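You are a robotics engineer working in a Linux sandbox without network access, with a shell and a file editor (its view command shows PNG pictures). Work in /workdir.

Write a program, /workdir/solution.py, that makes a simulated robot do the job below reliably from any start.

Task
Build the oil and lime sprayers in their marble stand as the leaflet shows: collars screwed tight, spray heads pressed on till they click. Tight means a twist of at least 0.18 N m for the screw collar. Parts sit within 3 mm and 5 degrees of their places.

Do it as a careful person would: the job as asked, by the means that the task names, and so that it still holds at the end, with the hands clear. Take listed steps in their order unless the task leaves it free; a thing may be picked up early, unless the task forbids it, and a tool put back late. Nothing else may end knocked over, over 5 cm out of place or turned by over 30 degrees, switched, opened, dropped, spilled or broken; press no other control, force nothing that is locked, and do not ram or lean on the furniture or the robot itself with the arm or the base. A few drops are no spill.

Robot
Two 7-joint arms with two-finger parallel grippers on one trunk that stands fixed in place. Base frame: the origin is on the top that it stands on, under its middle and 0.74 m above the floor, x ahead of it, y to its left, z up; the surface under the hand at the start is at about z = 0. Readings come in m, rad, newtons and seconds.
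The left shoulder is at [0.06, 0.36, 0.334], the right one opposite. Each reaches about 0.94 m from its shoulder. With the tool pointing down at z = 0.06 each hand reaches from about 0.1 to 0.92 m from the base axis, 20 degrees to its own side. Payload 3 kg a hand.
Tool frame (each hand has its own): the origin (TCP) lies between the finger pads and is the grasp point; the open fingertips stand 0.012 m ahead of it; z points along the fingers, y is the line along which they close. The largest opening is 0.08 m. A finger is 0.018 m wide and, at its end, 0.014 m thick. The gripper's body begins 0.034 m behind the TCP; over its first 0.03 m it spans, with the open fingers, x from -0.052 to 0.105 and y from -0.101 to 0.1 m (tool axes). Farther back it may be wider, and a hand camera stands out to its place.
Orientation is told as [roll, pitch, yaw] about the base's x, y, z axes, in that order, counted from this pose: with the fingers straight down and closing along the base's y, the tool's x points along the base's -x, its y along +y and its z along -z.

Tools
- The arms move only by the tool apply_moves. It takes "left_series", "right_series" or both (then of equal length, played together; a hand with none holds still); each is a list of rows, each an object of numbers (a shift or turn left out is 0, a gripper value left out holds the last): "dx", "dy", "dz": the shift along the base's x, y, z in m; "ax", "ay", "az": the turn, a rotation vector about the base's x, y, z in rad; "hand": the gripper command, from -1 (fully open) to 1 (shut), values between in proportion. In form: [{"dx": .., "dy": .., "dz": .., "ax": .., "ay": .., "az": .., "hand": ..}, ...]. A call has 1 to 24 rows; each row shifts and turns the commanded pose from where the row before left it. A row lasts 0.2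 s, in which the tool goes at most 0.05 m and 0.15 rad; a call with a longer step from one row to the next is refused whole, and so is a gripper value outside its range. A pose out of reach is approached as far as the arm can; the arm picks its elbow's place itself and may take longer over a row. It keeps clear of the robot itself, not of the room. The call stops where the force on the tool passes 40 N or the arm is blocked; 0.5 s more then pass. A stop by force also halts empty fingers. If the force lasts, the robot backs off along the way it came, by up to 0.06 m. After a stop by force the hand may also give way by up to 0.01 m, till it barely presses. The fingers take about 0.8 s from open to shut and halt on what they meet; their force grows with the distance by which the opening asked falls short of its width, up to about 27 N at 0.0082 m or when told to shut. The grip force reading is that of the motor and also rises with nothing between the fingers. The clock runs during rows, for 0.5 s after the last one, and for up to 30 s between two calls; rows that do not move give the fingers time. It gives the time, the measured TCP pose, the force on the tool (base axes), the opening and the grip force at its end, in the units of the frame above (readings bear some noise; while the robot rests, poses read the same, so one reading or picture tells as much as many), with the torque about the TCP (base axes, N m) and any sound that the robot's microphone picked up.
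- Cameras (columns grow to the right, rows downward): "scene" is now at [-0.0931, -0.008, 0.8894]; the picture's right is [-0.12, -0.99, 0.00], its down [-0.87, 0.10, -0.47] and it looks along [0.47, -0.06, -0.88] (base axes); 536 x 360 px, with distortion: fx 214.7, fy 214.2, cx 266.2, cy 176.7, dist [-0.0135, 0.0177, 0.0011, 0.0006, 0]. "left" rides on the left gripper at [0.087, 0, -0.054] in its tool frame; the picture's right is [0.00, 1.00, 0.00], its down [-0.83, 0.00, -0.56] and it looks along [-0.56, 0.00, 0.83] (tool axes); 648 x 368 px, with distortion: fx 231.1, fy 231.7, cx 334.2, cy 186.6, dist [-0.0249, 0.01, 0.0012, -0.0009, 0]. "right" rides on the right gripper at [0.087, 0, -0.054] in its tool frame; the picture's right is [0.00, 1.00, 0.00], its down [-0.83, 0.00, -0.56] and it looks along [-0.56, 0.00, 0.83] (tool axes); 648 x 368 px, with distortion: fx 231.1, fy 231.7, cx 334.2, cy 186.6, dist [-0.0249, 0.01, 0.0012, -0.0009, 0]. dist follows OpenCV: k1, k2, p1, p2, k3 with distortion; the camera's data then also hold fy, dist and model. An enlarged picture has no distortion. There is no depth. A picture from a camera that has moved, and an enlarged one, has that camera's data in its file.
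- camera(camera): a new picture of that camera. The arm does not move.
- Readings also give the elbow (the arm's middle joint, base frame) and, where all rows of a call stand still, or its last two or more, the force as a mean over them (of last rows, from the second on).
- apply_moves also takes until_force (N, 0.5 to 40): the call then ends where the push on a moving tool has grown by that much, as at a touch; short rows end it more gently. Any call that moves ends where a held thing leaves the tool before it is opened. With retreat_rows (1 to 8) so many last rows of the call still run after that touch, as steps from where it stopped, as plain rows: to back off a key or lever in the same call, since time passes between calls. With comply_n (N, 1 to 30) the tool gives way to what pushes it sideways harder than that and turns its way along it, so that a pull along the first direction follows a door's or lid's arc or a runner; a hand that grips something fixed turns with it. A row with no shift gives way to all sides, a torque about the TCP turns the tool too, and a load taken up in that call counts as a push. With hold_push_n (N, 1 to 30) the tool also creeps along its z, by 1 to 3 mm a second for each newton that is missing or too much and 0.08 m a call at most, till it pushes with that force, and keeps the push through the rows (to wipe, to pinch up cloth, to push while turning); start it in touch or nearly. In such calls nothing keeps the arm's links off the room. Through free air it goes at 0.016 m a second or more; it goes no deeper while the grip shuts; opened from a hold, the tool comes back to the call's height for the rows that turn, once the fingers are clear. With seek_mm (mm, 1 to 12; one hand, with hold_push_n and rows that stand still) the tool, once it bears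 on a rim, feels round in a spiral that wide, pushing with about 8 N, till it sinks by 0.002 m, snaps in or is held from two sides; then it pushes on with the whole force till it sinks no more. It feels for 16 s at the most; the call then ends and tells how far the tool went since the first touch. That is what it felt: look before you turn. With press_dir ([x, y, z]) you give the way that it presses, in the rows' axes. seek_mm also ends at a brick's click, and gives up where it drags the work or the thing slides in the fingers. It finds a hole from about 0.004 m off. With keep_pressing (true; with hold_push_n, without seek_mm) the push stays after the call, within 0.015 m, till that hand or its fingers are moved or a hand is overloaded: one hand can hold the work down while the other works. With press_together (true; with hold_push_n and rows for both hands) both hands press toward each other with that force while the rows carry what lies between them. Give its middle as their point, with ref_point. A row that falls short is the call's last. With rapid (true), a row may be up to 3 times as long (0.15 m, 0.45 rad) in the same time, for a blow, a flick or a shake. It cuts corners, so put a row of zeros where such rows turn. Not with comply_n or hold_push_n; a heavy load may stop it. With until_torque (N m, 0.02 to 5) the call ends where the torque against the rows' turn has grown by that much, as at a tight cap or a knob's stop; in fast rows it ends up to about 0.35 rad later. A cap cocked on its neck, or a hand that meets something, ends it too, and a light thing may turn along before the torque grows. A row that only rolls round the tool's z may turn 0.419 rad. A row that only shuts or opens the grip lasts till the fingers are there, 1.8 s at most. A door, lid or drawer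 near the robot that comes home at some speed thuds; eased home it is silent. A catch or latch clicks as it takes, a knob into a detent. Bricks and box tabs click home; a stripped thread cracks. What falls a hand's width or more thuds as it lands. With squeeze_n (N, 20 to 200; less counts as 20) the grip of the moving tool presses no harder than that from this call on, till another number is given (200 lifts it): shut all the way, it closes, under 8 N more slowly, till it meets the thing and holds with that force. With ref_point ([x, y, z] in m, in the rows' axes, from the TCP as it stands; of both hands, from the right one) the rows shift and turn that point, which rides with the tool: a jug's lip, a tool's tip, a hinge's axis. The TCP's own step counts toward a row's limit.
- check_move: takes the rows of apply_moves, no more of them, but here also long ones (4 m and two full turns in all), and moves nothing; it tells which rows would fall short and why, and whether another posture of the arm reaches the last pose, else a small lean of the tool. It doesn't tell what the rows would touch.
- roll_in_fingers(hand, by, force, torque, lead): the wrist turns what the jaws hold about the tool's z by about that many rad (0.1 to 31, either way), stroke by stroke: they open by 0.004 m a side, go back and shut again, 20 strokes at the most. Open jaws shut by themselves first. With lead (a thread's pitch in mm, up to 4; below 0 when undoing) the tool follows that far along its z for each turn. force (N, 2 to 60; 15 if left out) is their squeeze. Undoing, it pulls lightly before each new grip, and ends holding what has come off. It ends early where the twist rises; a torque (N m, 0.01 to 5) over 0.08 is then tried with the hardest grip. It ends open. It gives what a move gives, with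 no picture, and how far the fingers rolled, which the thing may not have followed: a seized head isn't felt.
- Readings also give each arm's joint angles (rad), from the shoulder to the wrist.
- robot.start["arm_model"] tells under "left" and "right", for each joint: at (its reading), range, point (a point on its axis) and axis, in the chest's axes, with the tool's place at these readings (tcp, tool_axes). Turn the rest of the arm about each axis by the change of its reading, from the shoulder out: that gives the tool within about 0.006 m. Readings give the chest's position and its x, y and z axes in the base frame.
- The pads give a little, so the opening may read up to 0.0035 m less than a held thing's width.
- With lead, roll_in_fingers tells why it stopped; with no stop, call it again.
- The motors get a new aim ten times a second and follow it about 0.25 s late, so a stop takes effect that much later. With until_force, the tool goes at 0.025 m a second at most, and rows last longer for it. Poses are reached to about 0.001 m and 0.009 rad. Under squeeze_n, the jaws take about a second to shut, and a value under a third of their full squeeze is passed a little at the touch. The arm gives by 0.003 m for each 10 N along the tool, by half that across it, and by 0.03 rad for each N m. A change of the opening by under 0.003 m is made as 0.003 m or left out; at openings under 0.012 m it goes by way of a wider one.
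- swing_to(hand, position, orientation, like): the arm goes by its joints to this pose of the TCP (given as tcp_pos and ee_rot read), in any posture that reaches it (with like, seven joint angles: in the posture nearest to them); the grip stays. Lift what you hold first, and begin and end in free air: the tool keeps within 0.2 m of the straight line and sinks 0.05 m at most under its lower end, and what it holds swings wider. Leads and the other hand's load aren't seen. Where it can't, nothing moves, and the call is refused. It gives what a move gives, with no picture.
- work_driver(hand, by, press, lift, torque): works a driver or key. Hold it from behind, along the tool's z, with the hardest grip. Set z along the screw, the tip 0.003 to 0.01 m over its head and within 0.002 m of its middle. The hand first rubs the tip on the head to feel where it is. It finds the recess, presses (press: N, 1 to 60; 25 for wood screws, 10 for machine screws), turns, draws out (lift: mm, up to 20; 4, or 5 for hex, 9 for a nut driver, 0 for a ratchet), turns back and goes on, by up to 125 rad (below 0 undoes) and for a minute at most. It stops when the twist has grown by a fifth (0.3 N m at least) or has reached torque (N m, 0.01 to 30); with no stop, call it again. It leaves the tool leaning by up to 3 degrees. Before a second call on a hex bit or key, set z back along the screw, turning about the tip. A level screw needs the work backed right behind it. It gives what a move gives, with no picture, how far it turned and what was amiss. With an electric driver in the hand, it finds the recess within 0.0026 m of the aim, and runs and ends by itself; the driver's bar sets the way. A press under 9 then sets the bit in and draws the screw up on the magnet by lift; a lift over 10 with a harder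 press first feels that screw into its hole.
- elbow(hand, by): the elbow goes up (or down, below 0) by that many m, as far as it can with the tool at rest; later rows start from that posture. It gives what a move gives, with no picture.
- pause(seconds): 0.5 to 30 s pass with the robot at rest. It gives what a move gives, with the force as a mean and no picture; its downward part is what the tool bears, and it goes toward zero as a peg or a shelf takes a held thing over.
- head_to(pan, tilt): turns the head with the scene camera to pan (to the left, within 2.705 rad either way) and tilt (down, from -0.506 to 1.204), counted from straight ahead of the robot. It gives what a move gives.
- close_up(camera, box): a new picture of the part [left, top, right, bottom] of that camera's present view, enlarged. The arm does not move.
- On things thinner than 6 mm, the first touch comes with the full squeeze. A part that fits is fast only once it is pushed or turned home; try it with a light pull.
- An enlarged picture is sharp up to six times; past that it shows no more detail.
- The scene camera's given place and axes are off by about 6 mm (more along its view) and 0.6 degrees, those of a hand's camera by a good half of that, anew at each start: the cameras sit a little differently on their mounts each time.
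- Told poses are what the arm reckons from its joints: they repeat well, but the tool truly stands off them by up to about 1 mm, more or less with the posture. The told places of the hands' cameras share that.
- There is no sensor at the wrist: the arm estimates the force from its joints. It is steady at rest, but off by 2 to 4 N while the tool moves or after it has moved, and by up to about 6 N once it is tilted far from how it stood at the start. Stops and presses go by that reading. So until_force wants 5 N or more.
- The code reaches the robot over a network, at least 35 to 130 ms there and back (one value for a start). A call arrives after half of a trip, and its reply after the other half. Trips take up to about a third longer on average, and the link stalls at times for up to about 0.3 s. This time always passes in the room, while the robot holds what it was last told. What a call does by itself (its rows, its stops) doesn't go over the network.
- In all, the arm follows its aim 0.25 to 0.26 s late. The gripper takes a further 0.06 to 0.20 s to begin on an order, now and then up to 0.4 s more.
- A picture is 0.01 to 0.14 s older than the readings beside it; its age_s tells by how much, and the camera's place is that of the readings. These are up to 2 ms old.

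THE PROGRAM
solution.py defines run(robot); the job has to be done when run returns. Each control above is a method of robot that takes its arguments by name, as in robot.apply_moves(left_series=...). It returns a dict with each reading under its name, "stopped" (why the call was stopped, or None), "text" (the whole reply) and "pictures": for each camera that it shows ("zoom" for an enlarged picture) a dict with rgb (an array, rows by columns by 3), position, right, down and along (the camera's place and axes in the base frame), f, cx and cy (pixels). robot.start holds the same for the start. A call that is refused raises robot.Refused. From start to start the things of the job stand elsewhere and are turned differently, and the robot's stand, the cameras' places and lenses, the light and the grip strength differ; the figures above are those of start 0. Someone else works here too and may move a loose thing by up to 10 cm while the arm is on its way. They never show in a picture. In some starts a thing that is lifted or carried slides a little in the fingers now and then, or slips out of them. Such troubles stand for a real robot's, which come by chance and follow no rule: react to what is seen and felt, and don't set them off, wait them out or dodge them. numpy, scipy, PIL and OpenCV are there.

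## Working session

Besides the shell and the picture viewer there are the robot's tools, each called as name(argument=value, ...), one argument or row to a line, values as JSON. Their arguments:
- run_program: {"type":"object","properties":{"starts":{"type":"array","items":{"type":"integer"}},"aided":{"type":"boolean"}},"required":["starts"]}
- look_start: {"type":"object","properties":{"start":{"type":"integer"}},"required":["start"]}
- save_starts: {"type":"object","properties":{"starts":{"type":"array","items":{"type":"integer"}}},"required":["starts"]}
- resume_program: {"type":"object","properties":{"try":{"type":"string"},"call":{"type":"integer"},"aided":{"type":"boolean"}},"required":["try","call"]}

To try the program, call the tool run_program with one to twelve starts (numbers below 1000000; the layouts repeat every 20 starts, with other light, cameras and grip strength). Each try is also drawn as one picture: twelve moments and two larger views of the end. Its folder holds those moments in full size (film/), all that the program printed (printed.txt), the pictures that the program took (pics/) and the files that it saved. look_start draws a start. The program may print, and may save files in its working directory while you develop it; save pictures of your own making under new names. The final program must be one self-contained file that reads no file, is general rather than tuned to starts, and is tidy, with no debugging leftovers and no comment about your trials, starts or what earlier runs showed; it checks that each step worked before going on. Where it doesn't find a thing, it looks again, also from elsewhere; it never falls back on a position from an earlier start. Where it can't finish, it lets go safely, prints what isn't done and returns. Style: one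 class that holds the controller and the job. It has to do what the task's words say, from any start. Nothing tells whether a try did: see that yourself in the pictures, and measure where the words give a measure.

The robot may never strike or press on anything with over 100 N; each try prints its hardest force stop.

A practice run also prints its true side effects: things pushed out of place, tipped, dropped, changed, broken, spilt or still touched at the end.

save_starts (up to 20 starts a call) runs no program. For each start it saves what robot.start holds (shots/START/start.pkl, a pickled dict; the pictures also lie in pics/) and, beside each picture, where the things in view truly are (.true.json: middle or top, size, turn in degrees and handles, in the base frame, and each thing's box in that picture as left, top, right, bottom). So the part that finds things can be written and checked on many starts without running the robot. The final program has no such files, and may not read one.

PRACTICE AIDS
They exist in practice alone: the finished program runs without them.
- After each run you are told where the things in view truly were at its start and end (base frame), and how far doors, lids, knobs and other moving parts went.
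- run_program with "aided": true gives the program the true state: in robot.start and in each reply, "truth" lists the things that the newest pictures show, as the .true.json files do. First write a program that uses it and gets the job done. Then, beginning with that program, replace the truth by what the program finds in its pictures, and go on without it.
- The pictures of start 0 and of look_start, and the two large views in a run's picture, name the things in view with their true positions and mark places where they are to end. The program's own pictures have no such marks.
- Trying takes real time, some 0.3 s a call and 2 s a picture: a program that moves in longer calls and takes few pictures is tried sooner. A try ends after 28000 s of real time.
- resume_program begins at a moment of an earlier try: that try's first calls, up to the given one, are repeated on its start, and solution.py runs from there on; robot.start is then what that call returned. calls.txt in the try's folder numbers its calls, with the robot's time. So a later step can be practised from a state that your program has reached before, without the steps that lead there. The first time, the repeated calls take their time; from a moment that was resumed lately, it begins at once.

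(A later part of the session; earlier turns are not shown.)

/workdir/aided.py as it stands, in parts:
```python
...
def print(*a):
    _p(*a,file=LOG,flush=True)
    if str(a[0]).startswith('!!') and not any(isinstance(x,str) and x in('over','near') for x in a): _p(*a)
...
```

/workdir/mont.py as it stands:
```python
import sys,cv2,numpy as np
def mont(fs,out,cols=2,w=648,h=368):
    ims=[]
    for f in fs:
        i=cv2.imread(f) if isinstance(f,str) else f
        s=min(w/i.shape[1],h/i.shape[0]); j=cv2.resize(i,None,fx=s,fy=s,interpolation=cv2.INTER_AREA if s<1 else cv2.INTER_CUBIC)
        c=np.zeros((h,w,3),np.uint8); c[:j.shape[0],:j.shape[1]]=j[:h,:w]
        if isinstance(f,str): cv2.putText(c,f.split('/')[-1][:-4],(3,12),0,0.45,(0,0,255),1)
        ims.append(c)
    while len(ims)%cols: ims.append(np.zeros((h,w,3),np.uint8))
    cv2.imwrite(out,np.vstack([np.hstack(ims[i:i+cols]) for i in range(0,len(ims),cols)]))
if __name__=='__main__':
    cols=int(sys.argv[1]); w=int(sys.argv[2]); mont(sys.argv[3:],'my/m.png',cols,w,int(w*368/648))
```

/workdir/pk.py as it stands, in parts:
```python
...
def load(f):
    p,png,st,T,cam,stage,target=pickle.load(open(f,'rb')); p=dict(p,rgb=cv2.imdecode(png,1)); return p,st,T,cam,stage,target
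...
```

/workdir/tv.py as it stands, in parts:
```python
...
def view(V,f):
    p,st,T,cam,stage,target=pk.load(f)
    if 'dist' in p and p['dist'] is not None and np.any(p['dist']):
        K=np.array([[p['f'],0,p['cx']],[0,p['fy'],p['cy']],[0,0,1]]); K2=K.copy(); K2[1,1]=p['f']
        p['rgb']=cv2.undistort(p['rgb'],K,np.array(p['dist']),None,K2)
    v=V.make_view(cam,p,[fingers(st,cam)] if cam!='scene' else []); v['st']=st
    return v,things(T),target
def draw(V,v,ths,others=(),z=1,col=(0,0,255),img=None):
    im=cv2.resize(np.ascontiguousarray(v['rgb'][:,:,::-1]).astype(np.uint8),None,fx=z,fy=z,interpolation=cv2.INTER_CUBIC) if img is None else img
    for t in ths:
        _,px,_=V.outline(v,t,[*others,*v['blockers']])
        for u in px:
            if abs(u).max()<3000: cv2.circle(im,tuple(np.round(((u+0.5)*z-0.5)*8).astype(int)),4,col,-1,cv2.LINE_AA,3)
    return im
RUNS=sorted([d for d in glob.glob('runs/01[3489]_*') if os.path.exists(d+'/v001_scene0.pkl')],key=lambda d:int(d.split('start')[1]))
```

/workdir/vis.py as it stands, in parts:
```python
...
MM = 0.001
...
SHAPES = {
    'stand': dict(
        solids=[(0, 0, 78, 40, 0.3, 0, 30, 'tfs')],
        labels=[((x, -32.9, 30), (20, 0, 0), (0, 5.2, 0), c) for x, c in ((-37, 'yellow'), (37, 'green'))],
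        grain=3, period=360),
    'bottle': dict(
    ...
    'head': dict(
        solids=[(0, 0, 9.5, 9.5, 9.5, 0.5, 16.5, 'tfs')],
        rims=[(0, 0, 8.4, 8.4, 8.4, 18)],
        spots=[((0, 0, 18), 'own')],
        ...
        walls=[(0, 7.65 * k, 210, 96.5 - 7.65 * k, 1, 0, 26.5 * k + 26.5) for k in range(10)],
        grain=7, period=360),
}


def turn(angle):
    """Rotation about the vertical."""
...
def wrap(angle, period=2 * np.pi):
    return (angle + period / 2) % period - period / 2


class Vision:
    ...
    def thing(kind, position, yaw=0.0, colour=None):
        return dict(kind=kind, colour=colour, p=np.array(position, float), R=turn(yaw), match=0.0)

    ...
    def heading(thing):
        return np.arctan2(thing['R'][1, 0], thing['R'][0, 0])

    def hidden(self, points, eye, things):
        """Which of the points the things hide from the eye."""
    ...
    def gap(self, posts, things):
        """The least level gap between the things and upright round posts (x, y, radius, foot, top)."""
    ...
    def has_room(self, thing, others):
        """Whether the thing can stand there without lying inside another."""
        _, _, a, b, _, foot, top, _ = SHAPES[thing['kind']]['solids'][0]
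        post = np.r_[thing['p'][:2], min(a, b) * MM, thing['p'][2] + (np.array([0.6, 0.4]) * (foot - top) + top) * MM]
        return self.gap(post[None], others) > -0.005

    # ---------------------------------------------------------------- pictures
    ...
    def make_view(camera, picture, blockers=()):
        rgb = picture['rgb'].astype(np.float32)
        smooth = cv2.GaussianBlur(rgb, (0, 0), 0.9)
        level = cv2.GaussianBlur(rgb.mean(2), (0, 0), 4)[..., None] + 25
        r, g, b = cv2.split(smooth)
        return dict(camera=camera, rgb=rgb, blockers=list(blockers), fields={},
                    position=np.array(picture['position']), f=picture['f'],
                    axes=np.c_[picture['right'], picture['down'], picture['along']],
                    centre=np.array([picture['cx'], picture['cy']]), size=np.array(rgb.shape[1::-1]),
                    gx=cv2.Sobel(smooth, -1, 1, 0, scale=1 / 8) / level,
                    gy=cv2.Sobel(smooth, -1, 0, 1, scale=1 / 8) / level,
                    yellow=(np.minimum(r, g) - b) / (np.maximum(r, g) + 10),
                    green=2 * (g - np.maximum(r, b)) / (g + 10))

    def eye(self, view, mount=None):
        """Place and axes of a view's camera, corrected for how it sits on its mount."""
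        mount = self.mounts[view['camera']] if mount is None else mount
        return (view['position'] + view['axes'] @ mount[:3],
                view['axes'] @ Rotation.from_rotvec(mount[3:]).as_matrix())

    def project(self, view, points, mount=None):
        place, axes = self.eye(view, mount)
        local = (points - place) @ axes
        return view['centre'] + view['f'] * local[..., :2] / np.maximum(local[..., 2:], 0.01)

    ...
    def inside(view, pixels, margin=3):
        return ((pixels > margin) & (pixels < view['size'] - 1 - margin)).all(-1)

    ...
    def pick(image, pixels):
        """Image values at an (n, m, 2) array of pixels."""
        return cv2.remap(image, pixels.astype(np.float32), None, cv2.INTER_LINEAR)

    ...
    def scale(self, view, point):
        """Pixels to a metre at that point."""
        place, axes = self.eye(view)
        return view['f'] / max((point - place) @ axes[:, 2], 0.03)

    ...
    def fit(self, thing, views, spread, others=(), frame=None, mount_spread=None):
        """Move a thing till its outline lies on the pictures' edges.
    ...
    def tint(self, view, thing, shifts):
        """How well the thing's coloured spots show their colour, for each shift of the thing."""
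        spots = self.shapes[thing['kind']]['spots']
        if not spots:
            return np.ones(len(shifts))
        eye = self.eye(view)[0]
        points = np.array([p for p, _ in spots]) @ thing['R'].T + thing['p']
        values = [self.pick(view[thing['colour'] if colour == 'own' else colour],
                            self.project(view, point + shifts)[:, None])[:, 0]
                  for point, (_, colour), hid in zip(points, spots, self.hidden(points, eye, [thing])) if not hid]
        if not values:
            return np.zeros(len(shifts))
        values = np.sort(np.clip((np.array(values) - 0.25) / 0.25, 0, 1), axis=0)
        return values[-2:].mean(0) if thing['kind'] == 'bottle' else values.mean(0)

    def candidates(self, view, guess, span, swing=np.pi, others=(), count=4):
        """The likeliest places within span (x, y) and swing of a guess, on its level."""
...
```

View /workdir/my/m0.png

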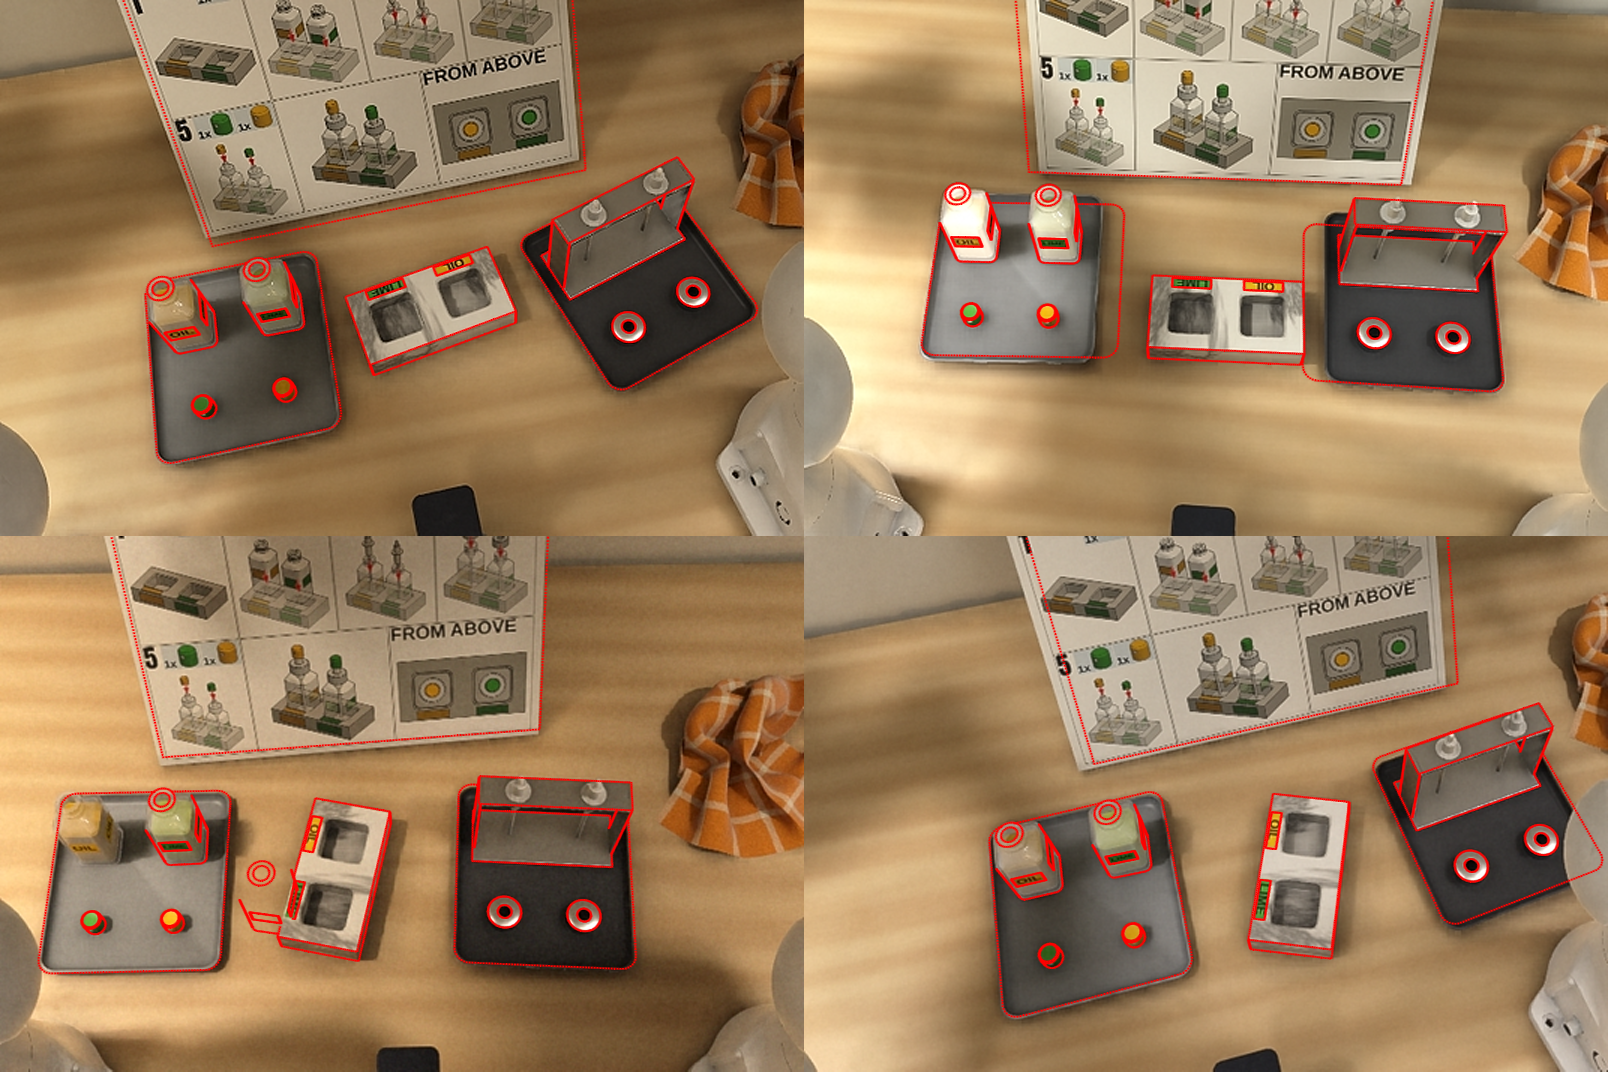

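```bash
cd /workdir; cat > t7.py <<'E'
from tv import *
import collections
V=Vision(); acc=collections.defaultdict(list)
ALL=RUNS+sorted(glob.glob('runs/02[01]_*'))
for d in ALL:
    fs=[d+'/v001_scene0.pkl']+sorted(glob.glob(d+'/*near_*'))[:9]+sorted(glob.glob(d+'/*far_*'))[:9]
    for f in fs:
        v,T,target=view(V,f); sm=cv2.GaussianBlur(v['rgb'],(0,0),0.9)
        for n,t in T.items():
            if t['kind'] not in('stand','bottle','head'): continue
            if v['camera']!='scene' and n!=target: continue
            # colour-blind fit
            sp=V.shapes[t['kind']]['spots']; V.shapes[t['kind']]['spots']=[]
            c=V.candidates(v,t,(.016,.016) if v['camera']=='scene' else (.008,.008),0.04,count=1); V.shapes[t['kind']]['spots']=sp
            if not c: continue
            u=V.fit(c[0],[v],[.003,.003,.003,0,0,0.03 if t['kind']!='head' else 0])
            if u['match']<0.4: continue
            P=np.array([p for p,_ in sp])@u['R'].T+u['p']; hid=V.hidden(P,V.eye(v)[0],[u]); px=V.project(v,P)
            if t['kind']=='bottle':
                e=V.eye(v)[0]-P; nr=(P-u['p'])*[1,1,0]; k=np.argsort(-(e*nr).sum(1).reshape(4,2).sum(1))[0]; hid=np.arange(8)//2!=k
            for (p,c),h,q in zip(sp,hid,px):
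                if not h and V.inside(v,q): acc[t['kind'],t['colour'] if c=='own' else c,v['camera']=='scene'].append(V.pick(sm,q[None,None])[0,0])
        if v['camera']=='scene':
            for q in([0.15,0.1,0],[0.17,-0.08,0]): acc['wood','',True].append(V.pick(sm,V.project(v,np.array(q))[None,None])[0,0])
pickle.dump(dict(acc),open('cols.pkl','wb'))
E
OMP_NUM_THREADS=1 python3 t7.py; cat > t8.py <<'E'
import pickle,numpy as np
np.set_printoptions(precision=2,suppress=True,linewidth=170)
for k,a in sorted(pickle.load(open('cols.pkl','rb')).items()):
    r,g,b=np.array(a).T; q=lambda x:np.percentile(x,[1,10,50,90,99])
    print(k,len(a),'g/r',q(g/(r+1)),'Y',q((np.minimum(r,g)-b)/(np.maximum(r,g)+10)),'G',q(2*(g-np.maximum(r,b))/(g+10)))
E
python3 t8.py
```

```text
('bottle', 'green', False) 76 g/r [1.5  1.6  1.79 2.   2.18] Y [0.11 0.16 0.21 0.28 0.33] G [0.61 0.67 0.79 0.91 1.  ]
('bottle', 'green', True) 50 g/r [1.34 1.47 1.65 1.91 2.13] Y [0.15 0.16 0.21 0.29 0.33] G [0.47 0.59 0.71 0.88 0.94]
('bottle', 'yellow', False) 76 g/r [0.62 0.63 0.69 0.73 0.74] Y [0.43 0.46 0.52 0.58 0.65] G [-1.1  -0.96 -0.73 -0.62 -0.59]
('bottle', 'yellow', True) 50 g/r [0.66 0.67 0.72 0.77 0.81] Y [0.39 0.41 0.47 0.52 0.55] G [-0.9  -0.84 -0.7  -0.55 -0.45]
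('head', 'green', False) 30 g/r [1.17 1.6  1.8  2.   2.11] Y [0.13 0.16 0.2  0.27 0.29] G [0.28 0.69 0.83 0.91 0.98]
('head', 'green', True) 25 g/r [1.61 1.68 1.83 1.94 2.01] Y [0.15 0.16 0.19 0.22 0.27] G [0.73 0.77 0.87 0.9  0.94]
('head', 'yellow', False) 33 g/r [0.63 0.64 0.7  0.77 0.81] Y [0.51 0.53 0.59 0.67 0.68] G [-1.02 -0.98 -0.8  -0.54 -0.43]
('head', 'yellow', True) 25 g/r [0.68 0.72 0.75 0.79 0.86] Y [0.58 0.6  0.62 0.67 0.71] G [-0.83 -0.71 -0.62 -0.49 -0.31]
('stand', 'green', True) 50 g/r [1.55 1.62 1.75 1.86 2.  ] Y [0.13 0.15 0.18 0.23 0.27] G [0.67 0.72 0.8  0.86 0.92]
('stand', 'yellow', True) 50 g/r [0.7  0.73 0.76 0.8  0.84] Y [0.54 0.57 0.59 0.62 0.66] G [-0.8  -0.67 -0.56 -0.47 -0.36]
('wood', '', True) 50 g/r [0.71 0.74 0.78 0.83 0.88] Y [0.16 0.24 0.26 0.28 0.3 ] G [-0.69 -0.63 -0.5  -0.36 -0.24]
```

```bash
cd /workdir; python3 - <<'E'
s=open('vis.py').read()
s=s.replace("""                    yellow=(np.minimum(r, g) - b) / (np.maximum(r, g) + 10),
                    green=2 * (g - np.maximum(r, b)) / (g + 10))""","""                    yellow=((g - b) / (r + 10) - 0.29) / 0.13 * (r > g),
                    green=((g - np.maximum(r, b)) / (g + 10) - 0.12) / 0.12)""")
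s=s.replace("np.clip((np.array(values) - 0.25) / 0.25, 0, 1)","np.clip(values, 0, 1)")
s=s.replace("""        _, _, a, b, _, foot, top, _ = SHAPES[thing['kind']]['solids'][0]
        post = np.r_[thing['p'][:2], min(a, b) * MM, thing['p'][2] + (np.array([0.6, 0.4]) * (foot - top) + top) * MM]
        return self.gap(post[None], others) > -0.005
""","""        _, _, a, b, _, foot, top, _ = SHAPES[thing['kind']]['solids'][0]
        waist = thing['p'][2] + (foot + top) / 2 * MM
        return self.gap(np.array([[*thing['p'][:2], min(a, b) * MM, waist, waist]]), others) > -0.008
""")
s=s.replace("""        grain=7, period=360),
""","""        grain=7, period=360),
    'arm base': dict(
        solids=[(0, 0, 75, 75, 75, 0, 330, 't')],
        grain=7, period=0),
""")
s=s.rstrip('\n')+'''

    def nozzle_turn(self, view, head):
        """By how much the head's pale nozzle stands turned from where it is thought to be, if seen."""
        angles = np.radians(np.arange(-180, 180.0))
        outward = np.c_[np.sin(angles), -np.cos(angles), 0 * angles] @ head['R'].T
        rings = np.array([head['p'] + 0.0098 * outward + head['R'][:, 2] * z for z in (0.0105, 0.0115, 0.0125)])
        eye, pixels = self.eye(view)[0], self.project(view, rings)
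        towards = (eye - head['p'])[:2] / np.linalg.norm((eye - head['p'])[:2])
        seen = ((outward[:, :2] @ towards > 0.4) & self.inside(view, pixels).all(0)
                & ~self.hidden(rings[1], eye, view['blockers']))
        rgb = self.pick(view['rgb'], pixels).mean(0)
        paleness = rgb.min(1) / (rgb.max(1) + 1)
        if seen.sum() < 30:
            return None
        excess = (paleness - np.median(paleness[seen])) * seen
        spot = np.flatnonzero(excess > max(0.12, excess.max() / 2))
        if not 10 <= len(spot) <= 40 or not seen[(spot[:, None] + [-3, 3]) % 360].all():
            return None
        middle = np.exp(1j * angles[spot]).mean()
        return np.angle(middle) if abs(middle) > 0.96 else None
'''
open('vis.py','w').write(s)
E
cat > t9.py <<'E'
from tv import *
V=Vision(); ims=[]
for pat in('far_head','near_head','held_head','done_head'):
  res=[]
  for d in RUNS:
    for f in sorted(glob.glob(f'{d}/*{pat}*')):
        v,T,target=view(V,f); t=T[target]
        if np.linalg.norm((t['p']-v['st'][v['camera']+'_tcp_pos'])[:2])>0.01: continue
        c=V.candidates(v,t,(.008,.008),count=1)
        if not c: res.append('nocand'); continue
        u=V.fit(c[0],[v],[.003,.003,.003,0,0,0]); a=V.nozzle_turn(v,u)
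        rel=np.degrees(wrap(v['st'][v['camera']+'_ee_rot'][2]-V.heading(t)-np.pi/2))
        res.append('%.0f:%s(%.0f)'%(rel,'None' if a is None else '%.1f'%np.degrees(a),u['match']*100))
        if pat=='held_head' and len(ims)<6 and (a is None or len(ims)<2): ims.append(draw(V,v,[u]))
  print(pat,' '.join(res[:45]))
mont(ims,'my/m.png',3,540,310)
E
OMP_NUM_THREADS=1 python3 t9.py
```

```text
far_head 0:1.0(64) -0:None(60) 20:None(61) -0:None(69) 30:None(59) 50:None(57) 30:None(60) 0:None(62) -0:None(62) 60:None(62) 20:None(71) 0:None(63) -0:None(69) -0:None(61) -10:None(64) 0:None(59) -10:None(71) -0:None(62) 0:None(63) -0:-0.5(57) -10:None(67) 120:None(57) 40:None(61) 50:None(59) -0:None(67) -0:None(54) -20:1.0(73) -10:None(53) 40:None(60) 90:None(19) -10:None(65) 20:-0.5(53)
near_head 0:0.5(71) 0:0.5(62) 20:None(68) -0:0.5(64) 50:None(63) 30:None(67) 0:-0.5(73) -0:-0.0(65) 20:-0.0(69) 0:-0.0(61) 0:-0.5(72) 0:-0.0(63) -10:None(70) -0:1.0(63) -10:0.0(69) 0:-0.0(61) -0:-0.5(71) -0:0.5(62) -10:1.0(71) 120:None(66) 40:None(65) 50:None(68) -0:-0.5(70) 0:-0.0(63) -20:1.0(71) -10:0.5(66) 40:None(65) 90:None(69) -10:0.5(71) 20:-0.5(65)
held_head -0:-2.5(56) -0:-2.5(59) 0:-2.0(58) -0:-2.5(58) -0:-2.5(59) -0:-2.5(56) 20:3.5(59) 19:2.5(59) 19:2.5(60) -0:2.0(62) 0:2.5(60) 0:2.5(60) 50:None(61) 50:None(56) 50:None(53) 30:-3.5(62) 29:-4.5(60) 29:-4.0(60) 0:-0.0(44) 1:-2.0(55) 0:-2.5(54) -0:-1.5(51) 19:-1.0(46) 19:-3.5(50) 17:-4.0(55) 18:-1.0(50) 17:-4.0(55) 0:None(56) -0:-3.0(59) 0:-2.5(56) 0:-1.5(52) -0:-2.0(50) 0:-1.5(48) 0:-1.0(53) -0:-2.0(49) -0:1.5(52) -10:4.5(59) -10:3.5(56) -10:3.5(59) 0:4.0(59) -0:3.0(56) 0:3.0(55) -10:1.0(49) -10:1.5(50) -11:0.0(48)
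done_head 0:-0.0(64) -1:None(69) 19:None(67) -0:None(63) 50:None(62) 30:-1.5(65) -6:0.5(64) 12:0.5(67) 18:None(66) 4:None(59) -0:-0.5(65) -0:-1.0(69) -11:-0.5(64) 0:-0.0(69) -11:None(69) 0:-0.5(68) 0:-0.5(66) 0:0.5(64) -10:None(68) 120:None(68) 40:None(65) 53:None(64) 0:-0.5(66) -1:-1.0(67) -19:0.5(67) -11:None(68) 40:-3.0(62) 90:None(65) -11:-0.0(65) 19:None(65)
```

```bash
cd /workdir; cat > t10.py <<'E'
from tv import *
V=Vision(); ims=[]
for pat,ks in(('far_head',(1,2)),('near_head',(2,4)),('held_head',(0,6,12,15)),('done_head',(1,3,19,26))):
    L=[]
    for d in RUNS:
        for f in sorted(glob.glob(f'{d}/*{pat}*')):
            if len(L)>max(ks): break
            v,T,target=view(V,f); t=T[target]
            if np.linalg.norm((t['p']-v['st'][v['camera']+'_tcp_pos'])[:2])<=0.01: L.append((v,t))
    for k in ks:
        v,t=L[k]; u=V.fit(V.candidates(v,t,(.008,.008),count=1)[0],[v],[.003,.003,.003,0,0,0])
        c=V.project(v,u['p']+[0,0,.01]); s=V.scale(v,u['p']); z=300/(0.034*s)
        im=draw(V,v,[u],z=z); im=cv2.getRectSubPix(im,(300,300),tuple(map(float,c*z)))
        A,Z=np.meshgrid(np.radians(np.arange(-150,150.)),np.arange(18,0,-.2)*1e-3); P=np.dstack([.0098*np.sin(A),-.0098*np.cos(A),Z])@u['R'].T+u['p']
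        ims.append(np.vstack([im,V.pick(v['rgb'],V.project(v,P))[:,:,::-1].astype(np.uint8)]))
mont(ims,'my/m.png',6,300,390)
E
OMP_NUM_THREADS=1 python3 t10.py
```

```text
(no output)
```

View /workdir/my/m.png

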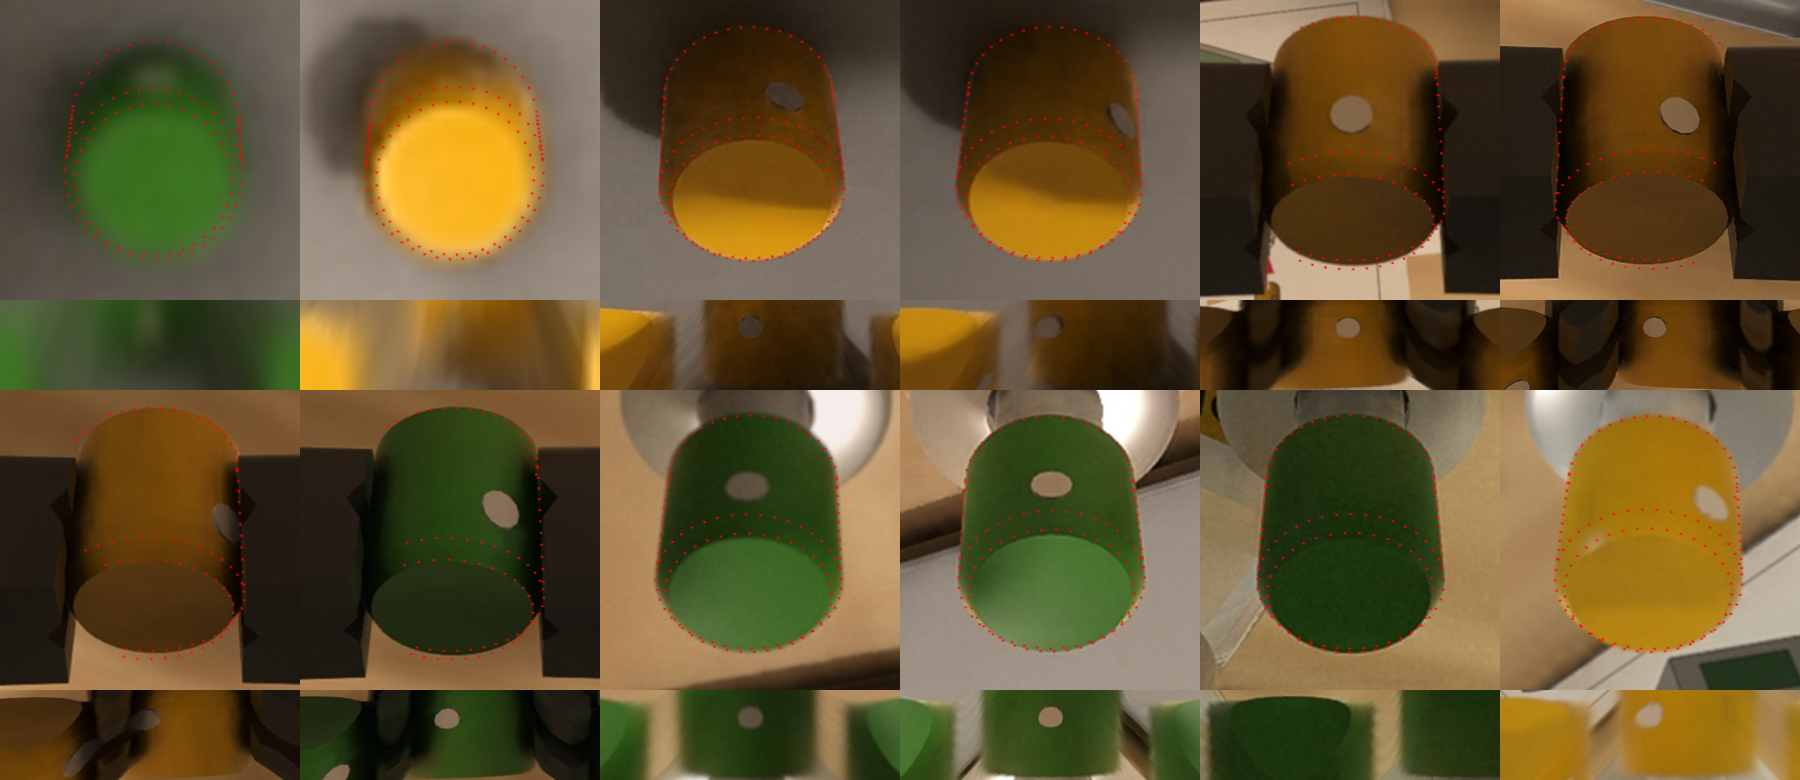

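```bash
cd /workdir; python3 - <<'E'
s=open('vis.py').read()
s=s[:s.index("    def nozzle_turn")]+'''    def nozzle_turn(self, view, head):
        """By how much the head's pale nozzle stands turned from where it is thought to be, if seen."""
        angles = np.radians(np.arange(-180, 180.0))
        outward = np.c_[np.sin(angles), -np.cos(angles), 0 * angles] @ head['R'].T
        rings = np.array([head['p'] + 0.0098 * outward + head['R'][:, 2] * z * MM for z in (11.5, 12.5, 13.5, 7, 8)])
        eye, pixels = self.eye(view)[0], self.project(view, rings)
        towards = (eye - head['p'])[:2] / np.linalg.norm((eye - head['p'])[:2])
        seen = (outward[:, :2] @ towards > 0.4) & self.inside(view, pixels).all(0)
        blue = np.log(self.pick(view['rgb'], pixels)[..., 2] + 8)
        paler = (blue[:3].mean(0) - blue[3:].mean(0)) * seen
        spot = paler > max(0.35, paler.max() / 2)
        spot &= np.abs(wrap(angles - angles[paler.argmax()])) < 0.5
        return np.angle(np.exp(1j * angles[spot]).sum()) if spot.sum() >= 10 else None
'''
s=s.replace("""        solids=[(0, 0, 9.5, 9.5, 9.5, 0.5, 16.5, 'tfs')],
        rims=[(0, 0, 8.4, 8.4, 8.4, 18)],""","""        solids=[(0, 0, 9.5, 9.5, 9.5, 0.5, 16, 'fs'), (0, 0, 8.3, 8.3, 8.3, 16, 18, 't')],""")
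open('vis.py','w').write(s)
E
sed -i "s/for pat in('far_head',/for pat in(/" t9.py; OMP_NUM_THREADS=1 python3 t9.py 2>&1 | head -4
grep -h -A3 "msg.*insert" runs/018_start7/log.txt | cut -c1-330 | head -40; cat runs/018_start7/printed.txt | head
```

```text
near_head 0:0.5(79) 0:0.5(71) 20:0.5(75) -0:-0.0(75) 50:0.5(70) 30:-0.5(74) 0:-0.5(81) -0:-0.5(73) 20:-0.0(79) 0:-0.0(70) 0:-0.5(78) 0:-0.5(67) -10:-0.0(77) -0:-0.0(67) -10:-0.0(74) 0:-0.0(64) -0:-0.0(78) -0:0.5(70) -10:-0.5(78) 120:None(73) 40:-0.5(72) 50:0.5(75) -0:-0.5(73) 0:-0.0(62) -20:-0.5(76) -10:0.5(73) 40:-0.0(70) 90:None(71) -10:-0.0(75) 20:-0.5(72)
held_head -0:-2.0(74) -0:-1.5(72) 0:-1.0(75) -0:-1.0(75) -0:-1.0(73) -0:-1.0(72) 20:3.0(79) 19:1.5(72) 19:2.0(76) -0:1.5(81) 0:2.0(80) 0:1.5(80) 50:-4.5(74) 50:-1.6(70) 50:1.0(71) 30:None(36) 29:-3.5(79) 29:-3.0(80) 0:-1.5(71) 1:-1.0(70) 0:-1.5(72) -0:-0.5(74) 19:-1.0(68) 19:-0.0(66) 17:-3.0(71) 18:-2.5(72) 17:-2.5(72) 0:-2.0(74) -0:-2.0(74) 0:-2.0(73) 0:1.0(68) -0:1.0(71) 0:1.5(70) 0:1.0(71) -0:1.0(70) -0:0.5(69) -10:3.0(71) -10:2.0(70) -10:3.0(73) 0:2.5(76) -0:1.5(73) 0:1.5(69) -10:1.0(69) -10:1.0(70) -11:-0.0(71)
done_head 0:0.5(76) -1:-0.0(81) 19:-0.0(80) -0:-0.0(74) 50:-0.0(72) 30:-1.0(76) -6:-0.0(73) 12:0.5(79) 18:-0.0(79) 4:-0.5(72) -0:-0.5(78) -0:-0.5(75) -11:0.5(71) 0:0.5(78) -11:1.0(77) 0:-0.0(77) 0:-1.0(77) 0:-0.0(75) -10:0.5(78) 120:None(79) 40:-0.0(76) 53:-0.0(76) 0:-0.0(74) -1:-0.5(74) -19:1.0(77) -11:-0.0(77) 40:-0.5(68) 90:None(79) -11:-0.5(76) 19:-0.5(73)
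  msg 197.6 insert ['fingers rolled: 18.85', 'strokes: 7']
  msg 220.8 insert ['fingers rolled: 0.192', 'strokes: 2', 'stopped: the twist at the wrist rose to the torque asked for']
   placed [0.334, -0.072, 0.109] -173.0 0 [0.101, 0.117] stand [ 0.3347 -0.0721  0.    ] 77.0
223.3 screw collar1 left yaw 0.37 -1.80 clear 0.015 0.052
!! SEAT screw collar1 0.0052000000000000084
  msg 316.9 insert ['fingers rolled: 18.85', 'strokes: 7']
  msg 353.5 insert ['fingers rolled: 3.211', 'strokes: 4', 'stopped: the twist at the wrist rose to the torque asked for']
!! MOVED 356.0 insert marble stand [0.343, -0.036, 0.015] [-0.004  0.002  0.   ] 77.0 70.0 0
!! SEAT lime juice bottle 0.017799999999999996
!! SEAT screw collar1 0.0052000000000000084
Traceback (most recent call last):
  File "solution.py", line 193, in run
    def run(robot): Job(robot).run()
                    ~~~~~~~~~~~~~~^^
```

run_program(
  starts=[21],
  aided=true,
)

```text
start 21: the program ran to its end; ended at 574 s after 330 calls; force stops 0; side effects: none; picture: runs/022_start21/film.png
truly, at the start (base frame, m): marble stand middle [0.288, -0.035, 0.015], turned -14.0 degrees; oil sprayer bottle middle [0.365, 0.27, 0.056], turned -90.0 degrees; spray pump middle [0.357, -0.166, 0.074], turned -87.0 degrees; lime juice bottle middle [0.365, 0.18, 0.056], turned -90.0 degrees; spray pump middle [0.36, -0.238, 0.074], turned -87.0 degrees; screw collar middle [0.266, -0.167, 0.012], turned -87.0 degrees; yellow spray head middle [0.277, 0.185, 0.013], turned -90.0 degrees; screw collar middle [0.27, -0.246, 0.012], turned -87.0 degrees; green spray head middle [0.277, 0.265, 0.013], turned -90.0 degrees; sprayer leaflet middle [0.57, -0.005, 0.133], turned -81.0 degrees; pump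 holder middle [0.358, -0.202, 0.056], turned -87.0 degrees; orange napkin middle [0.464, -0.425, 0.019], its own corners [[0.526, -0.39, 0.018], [0.559, -0.511, 0.021], [0.444, -0.545, 0.001], [0.387, -0.32, 0.001]], 38% lying open; black tray middle [0.313, -0.204, 0.007], turned -87.0 degrees; grey tray middle [0.325, 0.225, 0.007], turned -90.0 degrees
truly, at the end (base frame, m): marble stand middle [0.288, -0.036, 0.015], turned -15.0 degrees; oil sprayer bottle middle [0.253, -0.026, 0.06], turned 165.0 degrees; spray pump middle [0.253, -0.026, 0.079], turned -106.0 degrees; lime juice bottle middle [0.323, -0.045, 0.06], turned -102.0 degrees; spray pump middle [0.323, -0.045, 0.079], turned -120.0 degrees; screw collar middle [0.323, -0.045, 0.109], turned 112.0 degrees; yellow spray head middle [0.253, -0.026, 0.139], turned -15.0 degrees; screw collar middle [0.253, -0.026, 0.109], turned -87.0 degrees; green spray head middle [0.277, 0.265, 0.013], turned -90.0 degrees
80 bottle check_grip False bottle/y at [364.8 269.3  70.6] 0deg m0.82 ERR [-0.2 -0.7 66.6] 0.0 held [  0.1   0.5 -76.2] w 0.0
80 bottle carry False 
83 bottle check_grip False bottle/y at [364.8 269.2 170.2] 0deg m0.82 ERR [ -0.2  -0.8 166.2] 0.0 held [  0.1   0.5 -76.2] w 0.0
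83 bottle carry False 
83 bottle check_grip False bottle/y at [364.8 269.2 170.2] 0deg m0.82 ERR [ -0.2  -0.8 166.2] 0.0 held [  0.1   0.5 -76.2] w 0.0
83 bottle carry False 
539 head read_nozzle False head/y at [252.9 -26.9 130.3] -14deg m0.80 ERR [-0.1 -0.9  0.3] 0.5
539 head inspect False head/y at [252.9 -26.9 130.3] -14deg m0.80 ERR [-0.1 -0.9  0.3] 0.5
544 head read_nozzle False head/y at [252.9 -27.1 130.3] -15deg m0.80 ERR [-0.1 -1.1  0.3] 0.5
547 head read_nozzle False head/y at [253.  -27.1 130.3] -15deg m0.80 ERR [-0.  -1.1  0.3] 0.5
551 head read_nozzle False head/y at [253.3 -27.  130.3] -15deg m0.80 ERR [ 0.3 -1.   0.3] 0.4
554 head read_nozzle False head/y at [253.  -27.1 130.3] -14deg m0.80 ERR [-0.  -1.1  0.3] 0.5
558 head read_nozzle False head/y at [253.1 -27.2 130.3] -15deg m0.80 ERR [ 0.1 -1.2  0.3] 0.5
561 head read_nozzle False head/y at [253.  -26.9 130.3] -15deg m0.80 ERR [ 0.  -0.9  0.3] 0.5
565 head read_nozzle False head/y at [253.1 -27.1 130.3] -14deg m0.80 ERR [ 0.1 -1.1  0.3] 0.5
568 head read_nozzle False head/y at [253.  -27.1 130.3] -15deg m0.80 ERR [ 0.  -1.1  0.3] 0.5
Stopped: could not take hold of the head.
Not done: oil head, lime head.
```

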